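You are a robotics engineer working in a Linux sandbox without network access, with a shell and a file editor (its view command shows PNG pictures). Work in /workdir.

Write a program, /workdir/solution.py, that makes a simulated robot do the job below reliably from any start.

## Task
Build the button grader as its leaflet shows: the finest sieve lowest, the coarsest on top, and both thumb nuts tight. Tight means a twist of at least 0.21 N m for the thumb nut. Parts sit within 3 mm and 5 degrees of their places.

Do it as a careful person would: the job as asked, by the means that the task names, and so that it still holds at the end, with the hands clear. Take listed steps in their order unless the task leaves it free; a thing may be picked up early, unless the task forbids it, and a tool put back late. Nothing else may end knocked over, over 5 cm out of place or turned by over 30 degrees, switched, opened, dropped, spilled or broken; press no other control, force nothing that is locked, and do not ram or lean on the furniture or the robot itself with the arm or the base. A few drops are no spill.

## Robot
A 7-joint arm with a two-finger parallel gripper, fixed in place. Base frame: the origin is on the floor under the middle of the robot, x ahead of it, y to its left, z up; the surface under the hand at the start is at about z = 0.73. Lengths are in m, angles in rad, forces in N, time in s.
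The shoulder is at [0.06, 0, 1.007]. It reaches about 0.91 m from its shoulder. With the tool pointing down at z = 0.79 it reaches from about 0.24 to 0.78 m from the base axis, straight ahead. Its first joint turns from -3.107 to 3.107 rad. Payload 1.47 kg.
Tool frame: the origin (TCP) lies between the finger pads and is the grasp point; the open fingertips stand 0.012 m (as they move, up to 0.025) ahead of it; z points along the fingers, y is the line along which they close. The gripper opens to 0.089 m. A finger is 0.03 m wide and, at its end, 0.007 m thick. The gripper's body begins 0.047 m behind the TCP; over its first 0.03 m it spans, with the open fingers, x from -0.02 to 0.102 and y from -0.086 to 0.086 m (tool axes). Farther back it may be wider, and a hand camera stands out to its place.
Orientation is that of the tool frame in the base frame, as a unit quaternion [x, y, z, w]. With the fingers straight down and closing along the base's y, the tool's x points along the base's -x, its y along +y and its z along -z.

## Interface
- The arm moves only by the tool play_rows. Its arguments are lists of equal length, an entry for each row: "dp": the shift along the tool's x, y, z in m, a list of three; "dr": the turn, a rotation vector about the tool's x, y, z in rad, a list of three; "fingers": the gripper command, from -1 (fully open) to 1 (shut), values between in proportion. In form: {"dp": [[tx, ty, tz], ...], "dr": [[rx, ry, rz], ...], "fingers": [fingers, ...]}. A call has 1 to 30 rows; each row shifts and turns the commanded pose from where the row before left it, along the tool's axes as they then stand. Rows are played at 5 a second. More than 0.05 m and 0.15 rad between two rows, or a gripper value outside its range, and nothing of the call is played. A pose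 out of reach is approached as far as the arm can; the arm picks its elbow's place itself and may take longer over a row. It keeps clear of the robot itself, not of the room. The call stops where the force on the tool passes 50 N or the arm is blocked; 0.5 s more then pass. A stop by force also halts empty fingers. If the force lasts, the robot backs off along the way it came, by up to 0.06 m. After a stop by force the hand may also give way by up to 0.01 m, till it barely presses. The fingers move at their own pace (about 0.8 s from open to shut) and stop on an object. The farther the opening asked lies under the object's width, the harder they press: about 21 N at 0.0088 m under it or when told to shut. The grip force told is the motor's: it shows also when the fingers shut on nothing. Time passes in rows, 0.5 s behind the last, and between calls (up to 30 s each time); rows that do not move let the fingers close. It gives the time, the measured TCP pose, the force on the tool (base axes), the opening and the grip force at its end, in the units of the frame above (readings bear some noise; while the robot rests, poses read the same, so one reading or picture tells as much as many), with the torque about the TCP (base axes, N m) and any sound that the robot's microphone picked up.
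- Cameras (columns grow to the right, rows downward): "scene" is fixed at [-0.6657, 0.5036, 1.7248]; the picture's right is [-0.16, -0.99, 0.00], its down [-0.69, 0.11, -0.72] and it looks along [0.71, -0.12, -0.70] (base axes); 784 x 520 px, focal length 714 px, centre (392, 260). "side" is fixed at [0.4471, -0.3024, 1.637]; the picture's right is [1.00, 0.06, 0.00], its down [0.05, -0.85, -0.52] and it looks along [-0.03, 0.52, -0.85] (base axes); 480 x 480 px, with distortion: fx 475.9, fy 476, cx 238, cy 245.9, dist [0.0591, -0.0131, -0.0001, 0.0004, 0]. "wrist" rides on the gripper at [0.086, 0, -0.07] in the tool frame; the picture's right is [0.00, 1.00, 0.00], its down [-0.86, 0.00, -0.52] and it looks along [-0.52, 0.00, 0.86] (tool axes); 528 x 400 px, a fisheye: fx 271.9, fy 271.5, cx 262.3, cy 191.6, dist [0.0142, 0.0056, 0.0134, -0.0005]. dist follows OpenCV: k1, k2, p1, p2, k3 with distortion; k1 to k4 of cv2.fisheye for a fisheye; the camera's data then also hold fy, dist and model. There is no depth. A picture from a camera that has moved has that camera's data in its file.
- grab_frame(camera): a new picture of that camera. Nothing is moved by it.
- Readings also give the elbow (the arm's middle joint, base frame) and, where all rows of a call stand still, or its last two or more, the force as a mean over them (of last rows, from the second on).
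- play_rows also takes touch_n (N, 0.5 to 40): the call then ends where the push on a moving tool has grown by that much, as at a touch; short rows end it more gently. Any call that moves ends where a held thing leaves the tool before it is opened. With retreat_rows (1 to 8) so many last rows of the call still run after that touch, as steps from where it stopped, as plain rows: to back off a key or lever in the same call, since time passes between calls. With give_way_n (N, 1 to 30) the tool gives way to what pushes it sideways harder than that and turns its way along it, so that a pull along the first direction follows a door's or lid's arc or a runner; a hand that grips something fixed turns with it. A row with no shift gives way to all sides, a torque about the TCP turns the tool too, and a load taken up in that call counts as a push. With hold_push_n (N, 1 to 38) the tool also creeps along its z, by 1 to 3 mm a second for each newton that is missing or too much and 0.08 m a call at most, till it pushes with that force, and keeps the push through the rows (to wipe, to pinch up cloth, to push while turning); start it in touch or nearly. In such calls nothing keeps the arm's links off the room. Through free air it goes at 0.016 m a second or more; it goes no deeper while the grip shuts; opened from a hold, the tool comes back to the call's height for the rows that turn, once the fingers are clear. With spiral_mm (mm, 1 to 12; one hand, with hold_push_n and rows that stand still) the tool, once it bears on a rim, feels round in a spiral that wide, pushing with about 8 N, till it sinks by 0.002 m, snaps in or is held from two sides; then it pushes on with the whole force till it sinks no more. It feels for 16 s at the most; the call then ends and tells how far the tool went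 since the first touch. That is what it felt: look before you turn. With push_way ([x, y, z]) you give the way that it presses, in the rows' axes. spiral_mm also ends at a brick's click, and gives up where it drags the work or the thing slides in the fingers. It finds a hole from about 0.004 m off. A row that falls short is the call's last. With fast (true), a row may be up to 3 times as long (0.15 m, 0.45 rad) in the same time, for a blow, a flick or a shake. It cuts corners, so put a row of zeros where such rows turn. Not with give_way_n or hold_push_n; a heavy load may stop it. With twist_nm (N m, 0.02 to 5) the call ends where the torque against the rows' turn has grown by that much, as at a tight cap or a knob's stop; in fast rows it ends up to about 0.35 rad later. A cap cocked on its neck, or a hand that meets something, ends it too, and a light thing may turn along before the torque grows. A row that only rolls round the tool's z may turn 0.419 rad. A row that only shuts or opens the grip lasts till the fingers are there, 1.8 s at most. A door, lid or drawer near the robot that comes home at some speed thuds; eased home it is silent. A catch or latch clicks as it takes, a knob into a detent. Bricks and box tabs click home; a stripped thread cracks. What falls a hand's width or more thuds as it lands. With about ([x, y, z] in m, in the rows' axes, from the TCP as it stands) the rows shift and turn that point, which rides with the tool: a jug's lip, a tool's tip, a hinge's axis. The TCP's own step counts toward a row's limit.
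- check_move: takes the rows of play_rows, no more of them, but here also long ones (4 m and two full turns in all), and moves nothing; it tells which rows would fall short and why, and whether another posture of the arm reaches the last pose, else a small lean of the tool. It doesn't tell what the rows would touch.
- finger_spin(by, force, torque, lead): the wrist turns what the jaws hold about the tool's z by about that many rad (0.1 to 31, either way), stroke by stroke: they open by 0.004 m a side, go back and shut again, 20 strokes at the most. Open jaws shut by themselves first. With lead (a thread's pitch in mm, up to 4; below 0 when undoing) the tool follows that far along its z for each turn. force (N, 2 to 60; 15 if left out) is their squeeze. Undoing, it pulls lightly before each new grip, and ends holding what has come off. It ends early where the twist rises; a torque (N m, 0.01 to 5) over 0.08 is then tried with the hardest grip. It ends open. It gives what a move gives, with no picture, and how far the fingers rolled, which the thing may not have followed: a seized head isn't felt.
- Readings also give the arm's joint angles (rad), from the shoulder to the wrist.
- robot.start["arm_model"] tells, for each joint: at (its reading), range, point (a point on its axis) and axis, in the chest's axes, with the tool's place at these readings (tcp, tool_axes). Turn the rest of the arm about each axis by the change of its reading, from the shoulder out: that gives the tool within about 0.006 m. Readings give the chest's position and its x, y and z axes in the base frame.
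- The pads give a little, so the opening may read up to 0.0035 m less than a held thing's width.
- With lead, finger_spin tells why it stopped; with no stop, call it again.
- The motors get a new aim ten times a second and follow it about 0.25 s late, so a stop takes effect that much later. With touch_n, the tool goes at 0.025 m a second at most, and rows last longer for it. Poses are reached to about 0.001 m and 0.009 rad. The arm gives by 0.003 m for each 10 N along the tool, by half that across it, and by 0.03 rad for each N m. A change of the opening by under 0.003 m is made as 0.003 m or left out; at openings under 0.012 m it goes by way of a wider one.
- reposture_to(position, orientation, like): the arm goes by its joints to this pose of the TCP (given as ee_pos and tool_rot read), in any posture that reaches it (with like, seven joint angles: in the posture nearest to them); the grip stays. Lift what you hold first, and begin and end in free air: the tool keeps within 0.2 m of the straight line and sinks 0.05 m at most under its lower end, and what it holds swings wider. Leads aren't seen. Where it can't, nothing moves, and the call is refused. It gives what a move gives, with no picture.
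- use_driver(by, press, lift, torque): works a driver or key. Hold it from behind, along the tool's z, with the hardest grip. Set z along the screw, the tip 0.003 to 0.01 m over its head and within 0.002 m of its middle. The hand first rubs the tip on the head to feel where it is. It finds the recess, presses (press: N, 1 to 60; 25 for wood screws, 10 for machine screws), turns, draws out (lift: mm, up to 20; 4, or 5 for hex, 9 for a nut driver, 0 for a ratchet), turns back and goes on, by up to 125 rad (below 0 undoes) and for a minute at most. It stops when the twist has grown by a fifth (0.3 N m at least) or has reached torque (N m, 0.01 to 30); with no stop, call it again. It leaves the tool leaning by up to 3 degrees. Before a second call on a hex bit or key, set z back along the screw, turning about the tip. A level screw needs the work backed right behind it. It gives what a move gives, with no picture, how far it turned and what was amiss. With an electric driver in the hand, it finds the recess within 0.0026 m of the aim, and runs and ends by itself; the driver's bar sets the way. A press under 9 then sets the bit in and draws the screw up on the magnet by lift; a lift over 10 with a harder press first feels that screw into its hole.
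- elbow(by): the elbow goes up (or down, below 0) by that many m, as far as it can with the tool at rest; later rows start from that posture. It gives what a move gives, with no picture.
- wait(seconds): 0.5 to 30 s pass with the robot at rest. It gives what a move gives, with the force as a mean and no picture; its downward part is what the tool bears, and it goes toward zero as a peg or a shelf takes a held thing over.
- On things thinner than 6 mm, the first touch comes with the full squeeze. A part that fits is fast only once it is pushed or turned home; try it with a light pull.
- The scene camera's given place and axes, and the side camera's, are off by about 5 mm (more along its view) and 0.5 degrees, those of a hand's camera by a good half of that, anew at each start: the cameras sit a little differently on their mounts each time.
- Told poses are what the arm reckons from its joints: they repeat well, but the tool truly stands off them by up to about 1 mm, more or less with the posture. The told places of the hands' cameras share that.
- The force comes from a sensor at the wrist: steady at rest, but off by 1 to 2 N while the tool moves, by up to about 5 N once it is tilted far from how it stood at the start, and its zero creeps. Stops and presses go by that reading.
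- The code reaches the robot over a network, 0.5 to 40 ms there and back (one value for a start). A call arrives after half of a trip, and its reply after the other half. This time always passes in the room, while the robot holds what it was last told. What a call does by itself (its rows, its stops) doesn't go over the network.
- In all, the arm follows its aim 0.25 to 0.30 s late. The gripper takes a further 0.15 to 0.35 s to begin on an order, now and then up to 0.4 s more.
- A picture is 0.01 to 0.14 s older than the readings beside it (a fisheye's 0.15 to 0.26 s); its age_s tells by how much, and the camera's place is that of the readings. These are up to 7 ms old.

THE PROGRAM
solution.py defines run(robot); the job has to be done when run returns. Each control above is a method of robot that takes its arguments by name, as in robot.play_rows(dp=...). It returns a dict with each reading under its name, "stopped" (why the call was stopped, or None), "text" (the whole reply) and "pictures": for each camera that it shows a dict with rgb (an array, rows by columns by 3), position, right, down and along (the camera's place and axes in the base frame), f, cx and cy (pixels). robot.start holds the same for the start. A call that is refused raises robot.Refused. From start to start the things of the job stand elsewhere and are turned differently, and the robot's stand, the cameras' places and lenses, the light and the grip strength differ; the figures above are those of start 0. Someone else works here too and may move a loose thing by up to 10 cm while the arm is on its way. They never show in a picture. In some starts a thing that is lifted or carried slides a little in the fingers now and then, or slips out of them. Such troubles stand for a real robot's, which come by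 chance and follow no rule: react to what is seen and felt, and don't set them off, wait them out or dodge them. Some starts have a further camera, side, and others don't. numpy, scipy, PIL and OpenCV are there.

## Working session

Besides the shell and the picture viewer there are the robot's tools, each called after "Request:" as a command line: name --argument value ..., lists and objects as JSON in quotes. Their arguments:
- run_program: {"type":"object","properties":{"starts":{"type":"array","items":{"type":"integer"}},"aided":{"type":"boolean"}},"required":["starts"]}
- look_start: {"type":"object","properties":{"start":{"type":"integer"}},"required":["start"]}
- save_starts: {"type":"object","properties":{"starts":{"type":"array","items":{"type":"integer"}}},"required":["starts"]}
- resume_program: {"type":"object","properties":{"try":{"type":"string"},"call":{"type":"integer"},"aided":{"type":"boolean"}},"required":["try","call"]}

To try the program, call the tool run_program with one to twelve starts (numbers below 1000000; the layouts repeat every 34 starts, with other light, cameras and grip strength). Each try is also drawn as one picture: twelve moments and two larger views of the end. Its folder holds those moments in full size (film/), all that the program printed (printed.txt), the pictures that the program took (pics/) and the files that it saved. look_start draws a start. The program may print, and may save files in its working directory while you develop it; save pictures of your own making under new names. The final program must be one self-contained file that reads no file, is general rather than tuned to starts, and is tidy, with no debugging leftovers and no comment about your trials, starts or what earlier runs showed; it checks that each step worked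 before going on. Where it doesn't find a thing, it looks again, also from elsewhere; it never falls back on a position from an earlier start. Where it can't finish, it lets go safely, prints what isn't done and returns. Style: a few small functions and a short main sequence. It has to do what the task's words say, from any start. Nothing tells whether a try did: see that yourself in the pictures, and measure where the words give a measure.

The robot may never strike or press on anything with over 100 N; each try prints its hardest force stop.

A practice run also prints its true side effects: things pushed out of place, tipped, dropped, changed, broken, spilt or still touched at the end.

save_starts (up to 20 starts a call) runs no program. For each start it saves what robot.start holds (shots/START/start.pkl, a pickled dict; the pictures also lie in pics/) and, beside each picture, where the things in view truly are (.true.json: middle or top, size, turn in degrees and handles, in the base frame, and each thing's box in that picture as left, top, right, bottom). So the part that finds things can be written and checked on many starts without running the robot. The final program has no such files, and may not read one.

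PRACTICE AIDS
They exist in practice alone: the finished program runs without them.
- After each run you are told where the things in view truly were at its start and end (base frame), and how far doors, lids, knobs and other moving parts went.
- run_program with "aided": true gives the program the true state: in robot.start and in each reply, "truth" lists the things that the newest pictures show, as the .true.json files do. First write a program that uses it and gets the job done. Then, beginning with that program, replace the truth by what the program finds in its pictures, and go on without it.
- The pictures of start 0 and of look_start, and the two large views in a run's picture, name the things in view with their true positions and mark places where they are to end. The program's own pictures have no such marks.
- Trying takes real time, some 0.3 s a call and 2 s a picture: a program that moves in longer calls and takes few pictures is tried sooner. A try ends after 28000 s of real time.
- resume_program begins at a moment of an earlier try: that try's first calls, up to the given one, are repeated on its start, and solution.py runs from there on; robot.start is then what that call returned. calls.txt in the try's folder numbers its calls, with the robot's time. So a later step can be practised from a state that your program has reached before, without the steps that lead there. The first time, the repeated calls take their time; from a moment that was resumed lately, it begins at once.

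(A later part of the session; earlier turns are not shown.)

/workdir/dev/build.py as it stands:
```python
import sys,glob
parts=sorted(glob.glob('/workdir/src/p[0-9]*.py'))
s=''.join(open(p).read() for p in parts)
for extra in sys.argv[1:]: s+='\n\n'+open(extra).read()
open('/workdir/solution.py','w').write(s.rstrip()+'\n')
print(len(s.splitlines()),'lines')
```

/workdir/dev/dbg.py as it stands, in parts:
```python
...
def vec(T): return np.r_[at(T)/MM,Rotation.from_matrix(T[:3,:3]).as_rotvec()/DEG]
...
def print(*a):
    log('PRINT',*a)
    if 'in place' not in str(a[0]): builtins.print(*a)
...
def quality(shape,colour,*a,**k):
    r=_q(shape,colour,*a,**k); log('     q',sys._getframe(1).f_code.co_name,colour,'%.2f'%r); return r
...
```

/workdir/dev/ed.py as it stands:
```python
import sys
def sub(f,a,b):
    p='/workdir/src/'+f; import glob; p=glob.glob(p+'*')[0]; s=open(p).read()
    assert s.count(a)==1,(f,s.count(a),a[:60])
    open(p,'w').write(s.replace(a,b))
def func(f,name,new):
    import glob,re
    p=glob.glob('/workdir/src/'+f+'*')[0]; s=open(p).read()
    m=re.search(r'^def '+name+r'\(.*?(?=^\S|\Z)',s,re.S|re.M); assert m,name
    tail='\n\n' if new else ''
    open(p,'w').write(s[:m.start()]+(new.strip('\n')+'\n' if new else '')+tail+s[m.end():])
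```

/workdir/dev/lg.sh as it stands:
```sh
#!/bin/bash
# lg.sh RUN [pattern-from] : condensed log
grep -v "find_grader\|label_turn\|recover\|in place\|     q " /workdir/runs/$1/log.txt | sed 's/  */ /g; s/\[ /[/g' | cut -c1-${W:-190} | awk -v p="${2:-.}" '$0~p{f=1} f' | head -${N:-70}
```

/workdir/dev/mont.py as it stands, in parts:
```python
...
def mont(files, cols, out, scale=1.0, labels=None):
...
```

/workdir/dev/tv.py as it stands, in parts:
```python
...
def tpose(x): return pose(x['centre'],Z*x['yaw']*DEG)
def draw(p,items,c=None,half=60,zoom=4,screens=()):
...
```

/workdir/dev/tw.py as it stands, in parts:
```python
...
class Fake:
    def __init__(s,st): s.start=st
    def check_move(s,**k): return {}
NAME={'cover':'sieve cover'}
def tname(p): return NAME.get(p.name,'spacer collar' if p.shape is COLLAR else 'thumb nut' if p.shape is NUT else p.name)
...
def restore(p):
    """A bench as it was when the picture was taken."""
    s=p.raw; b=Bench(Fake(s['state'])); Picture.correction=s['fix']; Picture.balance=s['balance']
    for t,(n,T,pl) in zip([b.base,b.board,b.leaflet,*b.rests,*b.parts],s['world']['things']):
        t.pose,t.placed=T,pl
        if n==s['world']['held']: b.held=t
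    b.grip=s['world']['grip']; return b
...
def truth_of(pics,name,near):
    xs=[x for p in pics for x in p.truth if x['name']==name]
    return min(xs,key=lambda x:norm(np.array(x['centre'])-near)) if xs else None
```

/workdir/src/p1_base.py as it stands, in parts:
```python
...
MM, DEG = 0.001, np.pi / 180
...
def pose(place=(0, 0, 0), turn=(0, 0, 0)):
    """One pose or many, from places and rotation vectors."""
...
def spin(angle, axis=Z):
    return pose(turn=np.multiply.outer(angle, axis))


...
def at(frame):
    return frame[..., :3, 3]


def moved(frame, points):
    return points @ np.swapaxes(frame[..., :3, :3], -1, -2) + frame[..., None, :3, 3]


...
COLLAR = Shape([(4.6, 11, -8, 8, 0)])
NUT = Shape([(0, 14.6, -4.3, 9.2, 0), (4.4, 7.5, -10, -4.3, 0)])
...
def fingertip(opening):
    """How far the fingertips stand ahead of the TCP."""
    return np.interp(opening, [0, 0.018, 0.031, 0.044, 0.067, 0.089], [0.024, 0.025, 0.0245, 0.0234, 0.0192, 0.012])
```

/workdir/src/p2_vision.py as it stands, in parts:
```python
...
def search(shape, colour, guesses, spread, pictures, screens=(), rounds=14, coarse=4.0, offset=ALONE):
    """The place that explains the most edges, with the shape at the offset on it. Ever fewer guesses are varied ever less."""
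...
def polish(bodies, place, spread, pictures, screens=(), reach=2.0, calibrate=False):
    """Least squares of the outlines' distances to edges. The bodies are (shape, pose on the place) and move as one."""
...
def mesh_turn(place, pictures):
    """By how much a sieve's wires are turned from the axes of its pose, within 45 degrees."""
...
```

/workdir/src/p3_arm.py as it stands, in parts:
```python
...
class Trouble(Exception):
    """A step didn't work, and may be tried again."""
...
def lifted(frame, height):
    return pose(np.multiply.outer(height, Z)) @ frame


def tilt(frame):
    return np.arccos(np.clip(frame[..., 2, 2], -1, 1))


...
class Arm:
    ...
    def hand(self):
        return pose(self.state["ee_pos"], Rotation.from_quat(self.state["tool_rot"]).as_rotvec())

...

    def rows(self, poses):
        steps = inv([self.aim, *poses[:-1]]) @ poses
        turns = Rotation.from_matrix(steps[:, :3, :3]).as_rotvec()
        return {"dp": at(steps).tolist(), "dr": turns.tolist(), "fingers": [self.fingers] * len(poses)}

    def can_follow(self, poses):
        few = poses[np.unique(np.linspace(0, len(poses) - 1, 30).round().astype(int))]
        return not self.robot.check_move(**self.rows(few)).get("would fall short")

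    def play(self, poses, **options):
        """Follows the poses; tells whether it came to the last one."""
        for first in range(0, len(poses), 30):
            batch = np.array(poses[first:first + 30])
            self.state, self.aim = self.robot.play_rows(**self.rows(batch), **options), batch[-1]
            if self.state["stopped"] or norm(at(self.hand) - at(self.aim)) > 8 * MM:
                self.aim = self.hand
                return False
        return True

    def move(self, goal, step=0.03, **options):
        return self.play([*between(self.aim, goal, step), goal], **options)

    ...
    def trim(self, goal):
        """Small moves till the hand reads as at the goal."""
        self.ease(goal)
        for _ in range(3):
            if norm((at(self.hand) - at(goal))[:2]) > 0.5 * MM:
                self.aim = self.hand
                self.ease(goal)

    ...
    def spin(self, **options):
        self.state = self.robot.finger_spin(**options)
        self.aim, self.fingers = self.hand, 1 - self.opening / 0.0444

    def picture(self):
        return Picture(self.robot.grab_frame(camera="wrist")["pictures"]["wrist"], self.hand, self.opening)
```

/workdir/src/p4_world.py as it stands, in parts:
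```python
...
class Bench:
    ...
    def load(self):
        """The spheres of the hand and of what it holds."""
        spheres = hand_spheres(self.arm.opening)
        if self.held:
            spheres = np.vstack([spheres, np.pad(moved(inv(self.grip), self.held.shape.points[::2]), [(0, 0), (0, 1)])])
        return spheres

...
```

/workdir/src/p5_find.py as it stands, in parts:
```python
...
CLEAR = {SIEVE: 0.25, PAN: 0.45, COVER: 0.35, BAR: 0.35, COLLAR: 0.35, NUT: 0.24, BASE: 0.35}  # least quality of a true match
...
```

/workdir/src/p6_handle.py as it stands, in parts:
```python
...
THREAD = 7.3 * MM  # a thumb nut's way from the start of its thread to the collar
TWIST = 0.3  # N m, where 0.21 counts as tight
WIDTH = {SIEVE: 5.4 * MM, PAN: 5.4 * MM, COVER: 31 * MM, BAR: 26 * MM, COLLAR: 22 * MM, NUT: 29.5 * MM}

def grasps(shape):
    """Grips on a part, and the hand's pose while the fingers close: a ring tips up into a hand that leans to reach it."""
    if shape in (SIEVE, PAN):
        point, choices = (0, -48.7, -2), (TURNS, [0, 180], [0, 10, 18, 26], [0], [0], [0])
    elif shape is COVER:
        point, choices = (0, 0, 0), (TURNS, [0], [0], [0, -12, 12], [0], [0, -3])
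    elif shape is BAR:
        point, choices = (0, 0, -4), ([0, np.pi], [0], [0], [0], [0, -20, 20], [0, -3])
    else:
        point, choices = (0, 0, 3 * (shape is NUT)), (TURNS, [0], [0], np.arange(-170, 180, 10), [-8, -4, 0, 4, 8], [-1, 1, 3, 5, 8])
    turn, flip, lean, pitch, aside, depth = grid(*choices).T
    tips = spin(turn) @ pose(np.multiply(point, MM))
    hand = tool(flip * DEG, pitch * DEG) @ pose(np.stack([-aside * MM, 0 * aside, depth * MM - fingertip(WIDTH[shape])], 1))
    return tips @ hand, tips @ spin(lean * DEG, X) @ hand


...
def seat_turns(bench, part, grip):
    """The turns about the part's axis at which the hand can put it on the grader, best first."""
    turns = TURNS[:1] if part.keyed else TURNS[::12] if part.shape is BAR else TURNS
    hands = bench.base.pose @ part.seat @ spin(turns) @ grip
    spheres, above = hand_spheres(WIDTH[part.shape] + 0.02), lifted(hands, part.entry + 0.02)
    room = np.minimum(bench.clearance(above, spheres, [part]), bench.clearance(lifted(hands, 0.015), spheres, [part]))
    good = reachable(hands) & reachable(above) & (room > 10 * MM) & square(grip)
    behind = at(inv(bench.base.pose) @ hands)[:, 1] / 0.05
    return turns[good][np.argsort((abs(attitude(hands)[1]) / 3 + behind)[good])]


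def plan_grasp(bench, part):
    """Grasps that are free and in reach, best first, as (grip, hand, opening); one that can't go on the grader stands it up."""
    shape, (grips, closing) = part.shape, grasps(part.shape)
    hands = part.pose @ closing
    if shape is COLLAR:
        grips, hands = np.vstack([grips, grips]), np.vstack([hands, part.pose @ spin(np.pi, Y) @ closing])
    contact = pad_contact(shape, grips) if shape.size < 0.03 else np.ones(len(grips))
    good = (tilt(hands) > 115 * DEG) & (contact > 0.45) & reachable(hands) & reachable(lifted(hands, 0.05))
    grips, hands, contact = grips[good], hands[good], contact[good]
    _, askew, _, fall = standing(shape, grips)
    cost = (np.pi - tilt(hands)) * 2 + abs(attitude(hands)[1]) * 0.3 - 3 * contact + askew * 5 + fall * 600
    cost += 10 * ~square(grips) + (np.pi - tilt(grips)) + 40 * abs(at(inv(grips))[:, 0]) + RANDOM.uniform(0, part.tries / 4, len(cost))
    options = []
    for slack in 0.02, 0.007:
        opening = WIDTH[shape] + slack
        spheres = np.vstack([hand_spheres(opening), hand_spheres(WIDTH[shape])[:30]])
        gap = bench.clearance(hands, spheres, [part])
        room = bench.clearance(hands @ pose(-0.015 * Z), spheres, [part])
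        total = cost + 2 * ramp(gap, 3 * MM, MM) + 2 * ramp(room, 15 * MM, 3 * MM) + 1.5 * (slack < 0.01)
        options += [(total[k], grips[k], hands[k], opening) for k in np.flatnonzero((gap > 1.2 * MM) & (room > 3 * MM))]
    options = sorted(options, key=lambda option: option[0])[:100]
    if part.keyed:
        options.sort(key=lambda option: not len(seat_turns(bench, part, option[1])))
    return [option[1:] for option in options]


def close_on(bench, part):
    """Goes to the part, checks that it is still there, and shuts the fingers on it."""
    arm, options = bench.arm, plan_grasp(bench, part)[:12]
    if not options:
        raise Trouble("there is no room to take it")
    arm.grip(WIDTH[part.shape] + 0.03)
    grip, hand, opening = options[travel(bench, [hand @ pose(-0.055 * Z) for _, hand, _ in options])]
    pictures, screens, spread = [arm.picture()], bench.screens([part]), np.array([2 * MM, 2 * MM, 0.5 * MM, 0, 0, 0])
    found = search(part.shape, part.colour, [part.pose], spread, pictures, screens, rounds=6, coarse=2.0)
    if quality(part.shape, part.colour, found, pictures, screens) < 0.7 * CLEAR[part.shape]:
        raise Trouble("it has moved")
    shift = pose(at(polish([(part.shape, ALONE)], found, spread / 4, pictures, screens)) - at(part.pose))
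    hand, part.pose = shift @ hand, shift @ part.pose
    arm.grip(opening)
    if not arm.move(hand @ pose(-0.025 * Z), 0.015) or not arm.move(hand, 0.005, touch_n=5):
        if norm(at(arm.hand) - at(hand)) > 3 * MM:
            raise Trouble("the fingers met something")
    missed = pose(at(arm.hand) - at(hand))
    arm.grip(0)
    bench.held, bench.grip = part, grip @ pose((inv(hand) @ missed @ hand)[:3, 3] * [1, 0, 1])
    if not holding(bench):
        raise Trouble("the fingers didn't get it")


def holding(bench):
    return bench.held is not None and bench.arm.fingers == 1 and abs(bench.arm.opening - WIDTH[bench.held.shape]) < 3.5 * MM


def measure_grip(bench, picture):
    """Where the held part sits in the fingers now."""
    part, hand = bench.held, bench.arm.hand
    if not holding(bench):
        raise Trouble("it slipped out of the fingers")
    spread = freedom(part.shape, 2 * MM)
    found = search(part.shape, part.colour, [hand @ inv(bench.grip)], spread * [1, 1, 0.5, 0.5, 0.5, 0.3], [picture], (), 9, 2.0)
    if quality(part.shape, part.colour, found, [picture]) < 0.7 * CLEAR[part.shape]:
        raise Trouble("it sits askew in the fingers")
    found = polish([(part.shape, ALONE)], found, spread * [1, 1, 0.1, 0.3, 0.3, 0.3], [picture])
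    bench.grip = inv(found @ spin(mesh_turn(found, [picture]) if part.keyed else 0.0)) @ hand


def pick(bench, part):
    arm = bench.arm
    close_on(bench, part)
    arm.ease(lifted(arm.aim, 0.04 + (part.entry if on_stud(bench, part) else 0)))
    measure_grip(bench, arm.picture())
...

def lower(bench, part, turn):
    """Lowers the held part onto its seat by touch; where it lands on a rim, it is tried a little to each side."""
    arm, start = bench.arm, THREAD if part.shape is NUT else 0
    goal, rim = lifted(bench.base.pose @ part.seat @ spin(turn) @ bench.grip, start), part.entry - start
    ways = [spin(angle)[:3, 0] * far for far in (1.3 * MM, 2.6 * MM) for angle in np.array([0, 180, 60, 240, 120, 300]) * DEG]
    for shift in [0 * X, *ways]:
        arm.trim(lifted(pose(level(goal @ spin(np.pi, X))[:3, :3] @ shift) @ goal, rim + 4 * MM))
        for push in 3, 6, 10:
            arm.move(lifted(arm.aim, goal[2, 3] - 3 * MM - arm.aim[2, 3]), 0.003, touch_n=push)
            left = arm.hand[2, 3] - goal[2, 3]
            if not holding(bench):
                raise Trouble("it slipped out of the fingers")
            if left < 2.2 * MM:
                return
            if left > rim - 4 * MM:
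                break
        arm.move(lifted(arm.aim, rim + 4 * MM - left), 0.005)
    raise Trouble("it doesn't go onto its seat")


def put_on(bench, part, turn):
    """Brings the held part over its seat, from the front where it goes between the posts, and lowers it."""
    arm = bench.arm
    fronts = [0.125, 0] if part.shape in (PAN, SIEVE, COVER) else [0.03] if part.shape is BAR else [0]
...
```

```bash
cd /workdir/dev; cat > r4.py <<'E'
from tw import *
P=load('012_start1'); ims=[]
for i in (111,112):
    p=P[i]; b=restore(p); x=truth_of([p],tname(b.held),at(p.hand)); print(p.tag,x,at(inv(p.hand)@tpose(x))/MM,vec(inv(b.grip)), 180-tilt(p.hand)/DEG)
    ims.append(draw(p,[(COLLAR,p.hand@inv(b.grip))],c=np.array(x['centre']),half=70,zoom=4))
    ims.append(draw(p,[],c=np.array(x['centre']),half=70,zoom=4))
mont(ims,4,'a.png')
E
python r4.py; grep -n "left collar" ../runs/012_start1/log.txt | cut -c1-220;  grep -h "measure_grip clamp" ../runs/01[25]*/log.txt | cut -c1-220
```

```text
pick {'name': 'spacer collar', 'centre': [0.792, 0.229, 0.788], 'size': [0.022, 0.022, 0.016], 'yaw': -16.0, 'tilt': 4, 'foot_top_z': [0.779, 0.797]} [-6.24  0.4  22.85] [  -8.02    0.     21.22 -168.77   22.22  -45.22] 15.40697275442048
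25:      left collar at [546.   90.2 750. ] tilt 0.0 yaw 0.0 | err [-1.  -1.8  3. ] ttilt 0 tyaw -104.0
243:      left collar at [757.8 263.8 750. ] tilt 0.0 yaw 0.0 | err [2.8 0.8 3. ] ttilt 0 tyaw -17.0
292:      left collar at [363.7 194.1 750. ] tilt 0.0 yaw 0.0 | err [-183.3  102.1    3. ] ttilt 0 tyaw -104.0
302:      left collar at [795.  230.2 750. ] tilt 0.0 yaw 0.0 | err [3.  1.2 3. ] ttilt 0 tyaw -18.0
328:[c515 p110 cpu124] examine left collar at [790.6 228.2 747.7] tilt 15.6 yaw 47.9 | err [-1.4 -0.8  0.7] ttilt 0 tyaw -18.0
331:[c523 p111 cpu125] close_on left collar at [790.1 228.2 748.5] tilt 15.6 yaw 47.9 | err [-1.9 -0.8  1.5] ttilt 0 tyaw -18.0 part-in-hand [-8.   0.  21.2] lean 30.0 w 21.6 hand lean 15
333:[c525 p112 cpu125] measure_grip left collar at [791.5 229.3 789.3] tilt 3.7 yaw 48.7 | err [-0.5  0.3  1.3] ttilt 4 tyaw -16.0 part-in-hand [-6.1 -0.1 21.5] lean 15.3 w 21.6
337:[c540 p115 cpu126] examine left collar at [629.4 134.9 747. ] tilt 0.0 yaw 120.0 | err [0.4 0.9 0. ] ttilt 0 tyaw -34.0
340:[c548 p116 cpu129] close_on left collar at [630.  135.2 747.7] tilt 0.4 yaw 119.8 | err [1.  1.2 0.7] ttilt 0 tyaw -34.0 part-in-hand [ 0.7  0.  19.3] lean 0.0 w 21.6 hand lean 0
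342:[c550 p117 cpu129] measure_grip left collar at [629.5 134.1 788.4] tilt 1.5 yaw 119.8 | err [-0.5  0.1  0.4] ttilt 0 tyaw -33.0 part-in-hand [ 0.1 -0.1 19.3] lean 1.7 w 21.6
344:[c553 p118 cpu129] measure_grip left collar at [442.9 477.6 975.5] tilt 1.8 yaw 149.9 | err [-0.1  0.6  0.5] ttilt 2 tyaw -3.0 part-in-hand [ 0.6 -0.3 18.4] lean 2.4 w 21.6
352:[c560 p119 cpu131] confirm left collar False off [   0.3    0.6    2.9   -0.5   -1.6 -164.9] at [443.  476.8 934.9] tilt 1.1 yaw 150.3 | err [1.  0.8 2.9] ttilt 0 tyaw -1.0
354:[c569 p122 cpu132] examine left collar at [442.2 476.4 933.3] tilt 0.0 yaw 179.9 | err [0.2 0.4 1.3] ttilt 0 tyaw -1.0
355:[c569 p122 cpu132] PRINT left collar: in place
[c900 p115 cpu223] measure_grip clamp bar at [278.1 279.3 799.5] tilt 0.2 yaw -45.1 | err [0.1 0.3 1.5] ttilt 0 tyaw -45.0 part-in-hand [-0.1  0.1 20.9] lean 0.1 w 26.0
[c903 p116 cpu223] measure_grip clamp bar at [366.5 366.6 974.3] tilt 0.7 yaw -44.6 | err [ 0.5 -0.4  1.3] ttilt 0 tyaw -45.0 part-in-hand [-0.1  0.3 20.7] lean 0.8 w 26.0
[c249 p61 cpu84] measure_grip clamp bar at [384.8 314.9 799. ] tilt 0.4 yaw -44.8 | err [-0.2  0.9  1. ] ttilt 0 tyaw -45.0 part-in-hand [ 0.3 -0.2 20.5] lean 0.6 w 26.0
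[c252 p62 cpu84] measure_grip clamp bar at [473.2 404.5 973.6] tilt 0.4 yaw -44.7 | err [-0.8  0.5  1.6] ttilt 0 tyaw -45.0 part-in-hand [ 0.2 -0.2 20.3] lean 0.2 w 26.0
[c275 p67 cpu87] measure_grip clamp bar at [496.4 424.4 952.8] tilt 15.9 yaw -45.3 | err [ 0.4  0.4 -0.2] ttilt 7 tyaw -45.0 part-in-hand [-0.7  0.6 22.3] lean 1.9 w 27.1
[c278 p68 cpu87] measure_grip clamp bar at [473.6 404.1 974. ] tilt 1.6 yaw -44.6 | err [ 0.6  1.1 -0. ] ttilt 8 tyaw -45.0 part-in-hand [-0.6  0.5 22. ] lean 3.2 w 27.1
[c382 p77 cpu102] measure_grip clamp bar at [246.2 557.8 787.4] tilt 2.3 yaw 75.4 | err [-0.8  0.8  1.4] ttilt 0 tyaw -105.0 part-in-hand [ 0.6 -0.1 18.5] lean 2.2 w 26.0
[c385 p78 cpu102] measure_grip clamp bar at [474.1 403.7 972.4] tilt 0.2 yaw 134.9 | err [ 0.1 -0.3  1.4] ttilt 2 tyaw -45.0 part-in-hand [ 0.1  0.1 18.7] lean 2.0 w 26.0
[c411 p83 cpu105] measure_grip clamp bar at [495.9 425.6 956.3] tilt 12.1 yaw 134.5 | err [0.9 0.6 0.3] ttilt 2 tyaw -45.0 part-in-hand [-0.2  0.4 23.6] lean 4.7 w 27.6
[c414 p84 cpu105] measure_grip clamp bar at [473.4 403.1 973.1] tilt 1.7 yaw 135.7 | err [0.4 1.1 0.1] ttilt 10 tyaw -44.0 part-in-hand [-0.1  0.4 24.1] lean 6.6 w 27.6
[c364 p91 cpu80] measure_grip clamp bar at [349.8 208.1 798.9] tilt 0.2 yaw -45.4 | err [-0.2  0.1  0.9] ttilt 0 tyaw -45.0 part-in-hand [ 0.5  0.2 19.6] lean 0.0 w 26.0
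[c367 p92 cpu81] measure_grip clamp bar at [438.5 296.5 972.4] tilt 0.2 yaw -45.0 | err [0.5 0.5 1.4] ttilt 0 tyaw -45.0 part-in-hand [ 0.6  0.3 19.5] lean 0.1 w 26.0
[c583 p111 cpu107] measure_grip clamp bar at [385.7 172.6 799.3] tilt 0.2 yaw -44.9 | err [0.7 0.6 1.3] ttilt 0 tyaw -45.0 part-in-hand [ 0.1 -0.7 20.4] lean 0.1 w 26.0
[c586 p112 cpu107] measure_grip clamp bar at [473.2 261.7 973.8] tilt 0.2 yaw -44.8 | err [0.2 0.7 0.8] ttilt 0 tyaw -45.0 part-in-hand [-0.1 -0.4 20.4] lean 0.1 w 26.0Traceback (most recent call last):
  File "/workdir/dev/r4.py", line 4, in <module>
    p=P[i]; b=restore(p); x=truth_of([p],tname(b.held),at(p.hand)); print(p.tag,x,at(inv(p.hand)@tpose(x))/MM,vec(inv(b.grip)), 180-tilt(p.hand)/DEG)
                                         ~~~~~^^^^^^^^
  File "/workdir/dev/tw.py", line 8, in tname
    def tname(p): return NAME.get(p.name,'spacer collar' if p.shape is COLLAR else 'thumb nut' if p.shape is NUT else p.name)
                                  ^^^^^^
AttributeError: 'NoneType' object has no attribute 'name'
```

```bash
cd /workdir/dev; python - <<'E'
from ed import *
func('p6','measure_grip','''
def measure_grip(bench, picture):
    """Where the held part sits in the fingers now; it may have slid along them or downward."""
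    part, shape, pads = bench.held, bench.held.shape, bench.arm.hand @ PADS
    if not holding(bench):
        raise Trouble("it slipped out of the fingers")
    offset = inv(bench.grip @ PADS)
    spread = np.array([1.5 if shape.size > 0.03 else 0.3, 0.7, 1, 0.3 / shape.size, 1 / shape.size, 0.3 / shape.size]) * MM
    slides = pose(np.multiply.outer(np.arange(-2, 19, 1.5) * MM, [pads[:3, 2], -Z]).reshape(-1, 3)) @ pads
    found = search(shape, part.colour, slides, spread, [picture], (), 9, 2.0, offset)
    if quality(shape, part.colour, found @ offset, [picture]) < 0.7 * CLEAR[shape]:
        raise Trouble("it sits askew in the fingers")
    found = polish([(shape, offset)], found, spread / 2, [picture]) @ offset
    if part.keyed and norm((at(found) - at(bench.base.pose))[:2]) > 0.1:
        found = found @ spin(mesh_turn(found, [picture]))
    bench.grip = inv(found) @ bench.arm.hand
''')
sub('p6','WIDTH = {','PADS = pose(0.018 * Z)  # where shut fingers hold a thing, in the tool frame\nWIDTH = {')
sub('p6','(0, -48.7, -2)','(0, -47.3, -2)')
func('p6','square','''
def square(shape, grips):
    """Whether a part sits straight and deep enough in the fingers to go on the grader."""
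    return (tilt(grips) > 165 * DEG) & (moved(inv(grips), shape.points)[..., 2].min(-1) < fingertip(WIDTH[shape]) - 4 * MM)
''')
sub('p6','& square(grip)','& square(part.shape, grip)')
sub('p6','~square(grips)','~square(shape, grips)')
func('p6','lower','''
def lower(bench, part, turn):
    """Lowers the held part onto its seat by touch; where it lands on a rim, it is tried a little to each side."""
    arm, start = bench.arm, THREAD if part.shape is NUT else 0
    seat, rim = lifted(bench.base.pose @ part.seat @ spin(turn), start), part.entry - start
    ways = [(seat @ spin(angle * DEG))[:3, 0] * far for far in (1.3 * MM, 2.6 * MM) for angle in (0, 180, 60, 240, 120, 300)]

    def left():
        return (arm.hand - seat @ bench.grip)[2, 3]

    for shift in [0 * X, *ways]:
        arm.trim(pose(shift + (rim + 4 * MM) * Z) @ seat @ bench.grip)
        for push in 3, 6, 10:
            arm.move(lifted(arm.aim, -left() - 3 * MM), 0.003, touch_n=push)
            if not holding(bench) or push == 3 and left() > 2.5 * MM:
                measure_grip(bench, arm.picture())
            if left() < 2.5 * MM:
                return
            if left() > rim - 3 * MM:
                break
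        arm.move(lifted(arm.aim, rim + 4 * MM - left()), 0.005)
    raise Trouble("it doesn't go onto its seat")
''')
sub('p6','''    if not holding(bench):
        raise Trouble("the fingers didn't get it")''','''    if not holding(bench):
        part.not_at.append(at(part.pose))
        raise Trouble("the fingers didn't get it")''')
sub('p3','''    def rows(self, poses):''','''    def call(self, control, **arguments):
        try:
            return getattr(self.robot, control)(**arguments)
        except self.robot.Refused as refusal:
            raise Trouble(f"the robot refused a move ({refusal})") from refusal

    def rows(self, poses):''')
sub('p3','self.robot.check_move(**self.rows(few))','self.call("check_move", **self.rows(few))')
sub('p3','self.robot.play_rows(**self.rows(batch), **options)','self.call("play_rows", **self.rows(batch), **options)')
sub('p3','self.robot.finger_spin(**options)','self.call("finger_spin", **options)')
sub('p3','self.robot.grab_frame(camera="wrist")','self.call("grab_frame", camera="wrist")')
sub('p6','0.003, touch_n=push)','0.003, touch_n=push)')
E
sed -i 's/    def check_move(s,\*\*k): return {}/    Refused=KeyError\n    def check_move(s,**k): return {}/' tw.py
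python build.py dbg.py; grep -n "aim\[2, 3\]" ../src/p6_handle.py
```

```text
1192 lines
250:    if part or arm.aim[2, 3] < 0.85:
298:    bench.arm.move(lifted(bench.arm.aim, max(1.06 - bench.arm.aim[2, 3], 0.01)))
```

Request:
run_program --starts '[2,24,19,26]' --aided true

```text
start 2: the program ran to its end; ended at 987 s after 453 calls; force stops 0; side effects: none; picture: runs/016_start2/film.png
truly, at the start (base frame, m): catch pan middle [0.832, 0.256, 0.752], turned -106.0 degrees; blue sieve middle [0.229, 0.423, 0.753], turned -122.0 degrees; green sieve middle [0.643, 0.311, 0.753], turned -45.0 degrees; yellow sieve middle [0.286, 0.668, 0.753], turned -45.0 degrees; orange sieve middle [0.503, 0.178, 0.753], turned -126.0 degrees; red sieve middle [0.382, 0.573, 0.753], turned -45.0 degrees; sieve cover middle [0.127, 0.566, 0.753], turned 3.0 degrees; clamp bar middle [0.385, 0.315, 0.758], turned -45.0 degrees; spacer collar middle [0.665, 0.011, 0.747], turned -21.0 degrees; spacer collar middle [0.604, 0.211, 0.747], turned -146.0 degrees; thumb nut middle [0.563, 0.106, 0.749], turned 147.0 degrees; thumb nut middle [0.786, 0.154, 0.749], turned 114.0 degrees
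truly, at the end (base frame, m): catch pan middle [0.495, 0.425, 0.769], turned -104.0 degrees; blue sieve middle [0.495, 0.424, 0.79], turned -44.0 degrees; green sieve middle [0.495, 0.424, 0.811], turned -45.0 degrees; yellow sieve middle [0.495, 0.424, 0.832], turned -46.0 degrees; orange sieve middle [0.495, 0.424, 0.853], turned -46.0 degrees; red sieve middle [0.495, 0.425, 0.874], turned -45.0 degrees; sieve cover middle [0.494, 0.425, 0.895], turned -42.0 degrees; clamp bar middle [0.495, 0.424, 0.917], turned -44.0 degrees; spacer collar middle [0.548, 0.372, 0.932], turned 25.0 degrees; spacer collar middle [0.443, 0.476, 0.932], turned -114.0 degrees; thumb nut middle [0.443, 0.477, 0.95], turned 156.0 degrees; thumb nut middle [0.547, 0.372, 0.95], turned 124.0 degrees; grader base middle [0.495, 0.424, 0.846], turned -45.0 degrees; grader board middle [0.46, 0.389, 0.74], turned -45.0 degrees; button grader leaflet middle [0.72, 0.589, 0.863], turned -40.0 degrees
placed 12 calls 453 pics 109 cpu 77 t 987.0

start 24: the program ran to its end; ended at 1212 s after 572 calls; force stops 0; side effects: none; picture: runs/016_start24/film.png
truly, at the start (base frame, m): catch pan middle [0.849, 0.159, 0.753], turned 76.0 degrees; blue sieve middle [0.315, 0.435, 0.753], turned -45.0 degrees; green sieve middle [0.679, 0.276, 0.753], turned -45.0 degrees; yellow sieve middle [0.322, 0.633, 0.753], turned -45.0 degrees; orange sieve middle [0.561, 0.174, 0.753], turned -61.0 degrees; red sieve middle [0.417, 0.537, 0.753], turned -45.0 degrees; sieve cover middle [0.195, 0.571, 0.753], turned -47.0 degrees; clamp bar middle [0.421, 0.279, 0.758], turned -45.0 degrees; spacer collar middle [0.635, 0.006, 0.747], turned 115.0 degrees; spacer collar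 middle [0.779, 0.013, 0.741], turned 49.0 degrees; thumb nut middle [0.739, -0.014, 0.741], turned 148.0 degrees; thumb nut middle [0.795, 0.062, 0.749], turned 141.0 degrees
truly, at the end (base frame, m): catch pan middle [0.53, 0.389, 0.769], turned 101.0 degrees; blue sieve middle [0.53, 0.389, 0.79], turned -44.0 degrees; green sieve middle [0.529, 0.388, 0.811], turned -44.0 degrees; yellow sieve middle [0.53, 0.389, 0.832], turned -46.0 degrees; orange sieve middle [0.531, 0.389, 0.853], turned -48.0 degrees; red sieve middle [0.531, 0.389, 0.874], turned -45.0 degrees; sieve cover middle [0.531, 0.389, 0.895], turned -78.0 degrees; clamp bar middle [0.53, 0.389, 0.917], turned -45.0 degrees; spacer collar middle [0.478, 0.441, 0.932], turned 157.0 degrees; spacer collar middle [0.583, 0.337, 0.932], turned 122.0 degrees; thumb nut middle [0.478, 0.441, 0.95], turned -146.0 degrees; thumb nut middle [0.583, 0.336, 0.95], turned 134.0 degrees; grader base middle [0.53, 0.389, 0.846], turned -45.0 degrees; grader board middle [0.495, 0.354, 0.74], turned -45.0 degrees; button grader leaflet middle [0.645, 0.645, 0.863], turned -44.0 degrees
blue sieve: it has moved
right thumb nut: stopped in row 6: the held thing left the tool; the commanded pose is now the measured one
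left thumb nut: stopped in row 19: the held thing left the tool; the commanded pose is now the measured one
placed 12 calls 572 pics 139 cpu 93 t 1212.1

start 19: the program ran to its end; ended at 511 s after 294 calls; force stops 0; side effects: none; picture: runs/016_start19/film.png
truly, at the start (base frame, m): catch pan middle [0.5, -0.383, 0.751], turned 101.0 degrees; blue sieve middle [0.338, 0.256, 0.753], turned -114.0 degrees; green sieve middle [0.553, -0.155, 0.753], turned -2.0 degrees; yellow sieve middle [0.525, 0.37, 0.753], turned -90.0 degrees; orange sieve middle [0.337, -0.138, 0.753], turned 87.0 degrees; red sieve middle [0.525, 0.235, 0.753], turned -90.0 degrees; sieve cover middle [0.388, 0.419, 0.753], turned 142.0 degrees; clamp bar middle [0.345, 0.05, 0.758], turned -90.0 degrees; spacer collar middle [0.406, -0.393, 0.741], turned 3.0 degrees; spacer collar middle [0.414, -0.35, 0.747], turned -178.0 degrees; thumb nut middle [0.321, -0.262, 0.749], turned -179.0 degrees; thumb nut middle [0.316, -0.33, 0.749], turned -29.0 degrees
truly, at the end (base frame, m): catch pan middle [0.54, -0.31, 0.753], turned 137.0 degrees; blue sieve middle [0.338, 0.256, 0.753], turned -114.0 degrees; green sieve middle [0.553, -0.155, 0.753], turned -2.0 degrees; yellow sieve middle [0.525, 0.37, 0.753], turned -90.0 degrees; orange sieve middle [0.337, -0.138, 0.753], turned 87.0 degrees; red sieve middle [0.525, 0.235, 0.753], turned -90.0 degrees; sieve cover middle [0.388, 0.419, 0.753], turned 142.0 degrees; clamp bar middle [0.345, 0.05, 0.758], turned -90.0 degrees; spacer collar middle [0.406, -0.393, 0.741], turned 3.0 degrees; spacer collar middle [0.414, -0.35, 0.747], turned -178.0 degrees; thumb nut middle [0.321, -0.262, 0.749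], turned -179.0 degrees; thumb nut middle [0.316, -0.33, 0.749], turned -29.0 degrees; button grader leaflet middle [0.739, -0.046, 0.863], turned -88.0 degrees; grader base middle [0.5, 0.05, 0.846], turned -90.0 degrees
catch pan: it has moved
catch pan: it isn't where it was seen; looking again
catch pan: no free way
catch pan: no free way
catch pan: no free way
catch pan: no free way
catch pan: no free way
catch pan: no free way
catch pan: no free way
catch pan: no free way
catch pan: no free way
catch pan: no free way
catch pan: no free way
Stopped, as it can't be brought to its seat. Not done: catch pan, blue sieve, green sieve, yellow sieve, orange sieve, red sieve, cover, clamp bar, right collar, left collar, right thumb nut, left thumb nut
placed 0 calls 294 pics 60 cpu 56 t 511.4

start 26: the program ran to its end; ended at 1404 s after 962 calls; force stops 0; side effects: none; picture: runs/016_start26/film.png
truly, at the start (base frame, m): catch pan middle [0.791, 0.059, 0.753], turned 16.0 degrees; blue sieve middle [0.276, 0.301, 0.753], turned -44.0 degrees; green sieve middle [0.643, 0.17, 0.753], turned -45.0 degrees; yellow sieve middle [0.286, 0.527, 0.753], turned -45.0 degrees; orange sieve middle [0.498, 0.035, 0.753], turned -79.0 degrees; red sieve middle [0.382, 0.431, 0.753], turned -45.0 degrees; sieve cover middle [0.154, 0.453, 0.753], turned -143.0 degrees; clamp bar middle [0.385, 0.173, 0.758], turned -45.0 degrees; spacer collar middle [0.759, -0.073, 0.738], turned -16.0 degrees; spacer collar middle [0.672, -0.17, 0.738], turned -161.0 degrees; thumb nut middle [0.639, -0.037, 0.749], turned -89.0 degrees; thumb nut middle [0.735, -0.13, 0.74], turned 60.0 degrees; grader base middle [0.495, 0.283, 0.846], turned -45.0 degrees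; grader board middle [0.46, 0.247, 0.74], turned -45.0 degrees
truly, at the end (base frame, m): catch pan middle [0.495, 0.283, 0.769], turned -3.0 degrees; blue sieve middle [0.495, 0.283, 0.79], turned -44.0 degrees; green sieve middle [0.496, 0.282, 0.811], turned -45.0 degrees; yellow sieve middle [0.495, 0.283, 0.832], turned -45.0 degrees; orange sieve middle [0.494, 0.283, 0.853], turned -44.0 degrees; red sieve middle [0.495, 0.283, 0.874], turned -47.0 degrees; sieve cover middle [0.496, 0.283, 0.895], turned 176.0 degrees; clamp bar middle [0.496, 0.283, 0.917], turned -45.0 degrees; spacer collar middle [0.547, 0.231, 0.932], turned 45.0 degrees; spacer collar middle [0.443, 0.336, 0.932], turned -51.0 degrees; thumb nut middle [0.443, 0.335, 0.95], turned -66.0 degrees; thumb nut middle [0.547, 0.231, 0.95], turned 15.0 degrees; grader base middle [0.495, 0.283, 0.846], turned -45.0 degrees; grader board middle [0.46, 0.248, 0.74], turned -45.0 degrees; button grader leaflet middle [0.684, 0.479, 0.863], turned -55.0 degrees
blue sieve: no free way; looking again
blue sieve: no free way
blue sieve: no free way; looking again
green sieve: it has moved
green sieve: it isn't where it was seen; looking again
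green sieve: the arm fell short
green sieve: it isn't where it was seen; looking again
yellow sieve: no free way; looking again
left collar: it doesn't go onto its seat
placed 12 calls 962 pics 173 cpu 119 t 1403.7
```

```bash
cd /workdir/dev; N=60 W=230 ./lg.sh 016_start19 | grep -v "^ .* at \["
```

```text
[c24 p8 cpu8] calibrate fix [-0.6 2.6 -2.4 -0.3 -0.2 -0. ] leaflet True
[c24 p8 cpu20] survey 
[c30 p10 cpu21] examine catch pan at [500.6 -383.1 751.5] tilt 9.1 yaw -93.2 | err [0.6 -0.1 0.5] ttilt 9 tyaw 101.0
[c34 p11 cpu21] close_on TROUBLE it has moved
[c34 p11 cpu21] PRINT catch pan: it has moved
[c42 p13 cpu23] examine TROUBLE it isn't where it was seen
[c42 p13 cpu23] PRINT catch pan: it isn't where it was seen; looking again
[c51 p16 cpu34] survey 
[c57 p18 cpu35] examine catch pan at [495.9 -444. 744. ] tilt 0.0 yaw -179.7 | err [-0.1 -1. 0. ] ttilt 0 tyaw 103.0
[c64 p19 cpu36] play 5 stop: None pos [529.7 -410.8 766.3] F [0. -0.2 0. ] Mz -0.010 w 25.5 t 132.7 
[c65 p19 cpu36] close_on catch pan at [495.8 -443.9 744.6] tilt 0.1 yaw -179.5 | err [-0.2 -0.9 0.6] ttilt 0 tyaw 103.0 part-in-hand [-1. 47.3 21.6] lean 0.0 w 5.2 hand lean 0
[c67 p20 cpu36] measure_grip catch pan at [496.8 -444.4 784.7] tilt 0.8 yaw -179.2 | err [-0.2 -0.4 0.7] ttilt 0 tyaw 104.0 part-in-hand [0.5 47.1 21.6] lean 0.7 w 5.2
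[c67 p20 cpu36] PRINT catch pan: no free way
[c70 p20 cpu36] play 3 stop: row 8: TOUCH pos [562.3 -269.6 775.9] F [-0.2 0.2 0.6] Mz -0.010 w 5.2 t 142.8 
[c73 p20 cpu36] set_down 
[c79 p22 cpu37] examine catch pan at [539.1 -310.6 753. ] tilt 0.0 yaw -165.3 | err [0.1 -0.6 0. ] ttilt 0 tyaw 119.0
[c86 p23 cpu38] play 5 stop: None pos [585.3 -298.5 776.5] F [-0.1 0.3 0. ] Mz -0.010 w 24.7 t 171.3 
[c87 p23 cpu38] close_on catch pan at [539.5 -310.8 753.1] tilt 0.3 yaw -164.9 | err [0.5 -0.8 0.1] ttilt 0 tyaw 119.0 part-in-hand [-0.1 47.3 22.3] lean 0.0 w 5.2 hand lean 0
[c89 p24 cpu38] measure_grip catch pan at [539.6 -311.7 794. ] tilt 0.3 yaw -165.1 | err [0.6 -0.7 1. ] ttilt 0 tyaw 120.0 part-in-hand [0.7 47. 21.3] lean 0.6 w 5.2
[c89 p24 cpu38] PRINT catch pan: no free way
[c92 p24 cpu38] play 3 stop: row 8: TOUCH pos [563.4 -269.6 775.5] F [0.4 0.2 0.8] Mz 0.000 w 5.2 t 181.4 
[c95 p24 cpu38] set_down 
[c101 p26 cpu39] examine catch pan at [540.6 -311.1 753. ] tilt 0.0 yaw -150.1 | err [0.6 -0.1 0. ] ttilt 0 tyaw 165.0
[c108 p27 cpu40] play 5 stop: None pos [552.3 -265. 776.2] F [-0.2 0.5 0.2] Mz 0.000 w 24.7 t 207.7 
[c109 p27 cpu40] close_on catch pan at [540.6 -310.8 754.2] tilt 0.4 yaw -150.3 | err [0.6 0.2 1.2] ttilt 0 tyaw 165.0 part-in-hand [0.9 47.3 21.9] lean 0.0 w 5.7 hand lean 0
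[c111 p28 cpu40] measure_grip catch pan at [540. -310.8 793.7] tilt 0.5 yaw -150.1 | err [0. -0.8 0.7] ttilt 0 tyaw 165.0 part-in-hand [0.3 47.5 21.9] lean 1.0 w 5.7
[c111 p28 cpu40] PRINT catch pan: no free way
[c114 p28 cpu40] play 3 stop: row 8: TOUCH pos [563. -268.4 776.6] F [-0.3 0.3 0.1] Mz 0.000 w 5.7 t 216.4 
[c117 p28 cpu40] set_down 
[c123 p30 cpu41] examine catch pan at [539.5 -309.6 753. ] tilt 0.0 yaw 120.3 | err [0.5 -0.6 0. ] ttilt 0 tyaw 150.0
[c130 p31 cpu42] play 5 stop: None pos [572.1 -275.9 775.8] F [0.2 0.1 0.4] Mz -0.010 w 24.7 t 243.2 
[c131 p31 cpu42] close_on catch pan at [539. -309.7 754. ] tilt 0.1 yaw 120.3 | err [0. -0.7 1. ] ttilt 0 tyaw 150.0 part-in-hand [0.3 47.3 21.7] lean 0.0 w 5.2 hand lean 0
[c133 p32 cpu42] measure_grip catch pan at [539.3 -309.8 794.2] tilt 0.6 yaw 120.5 | err [0.3 -0.8 1.2] ttilt 0 tyaw 150.0 part-in-hand [0.6 47.1 21.9] lean 0.5 w 5.2
[c133 p32 cpu42] PRINT catch pan: no free way
[c136 p32 cpu42] play 3 stop: row 9: TOUCH pos [562.8 -269.8 775.7] F [-0.1 0.2 0.6] Mz -0.010 w 5.2 t 252.2 
[c139 p32 cpu42] set_down 
```

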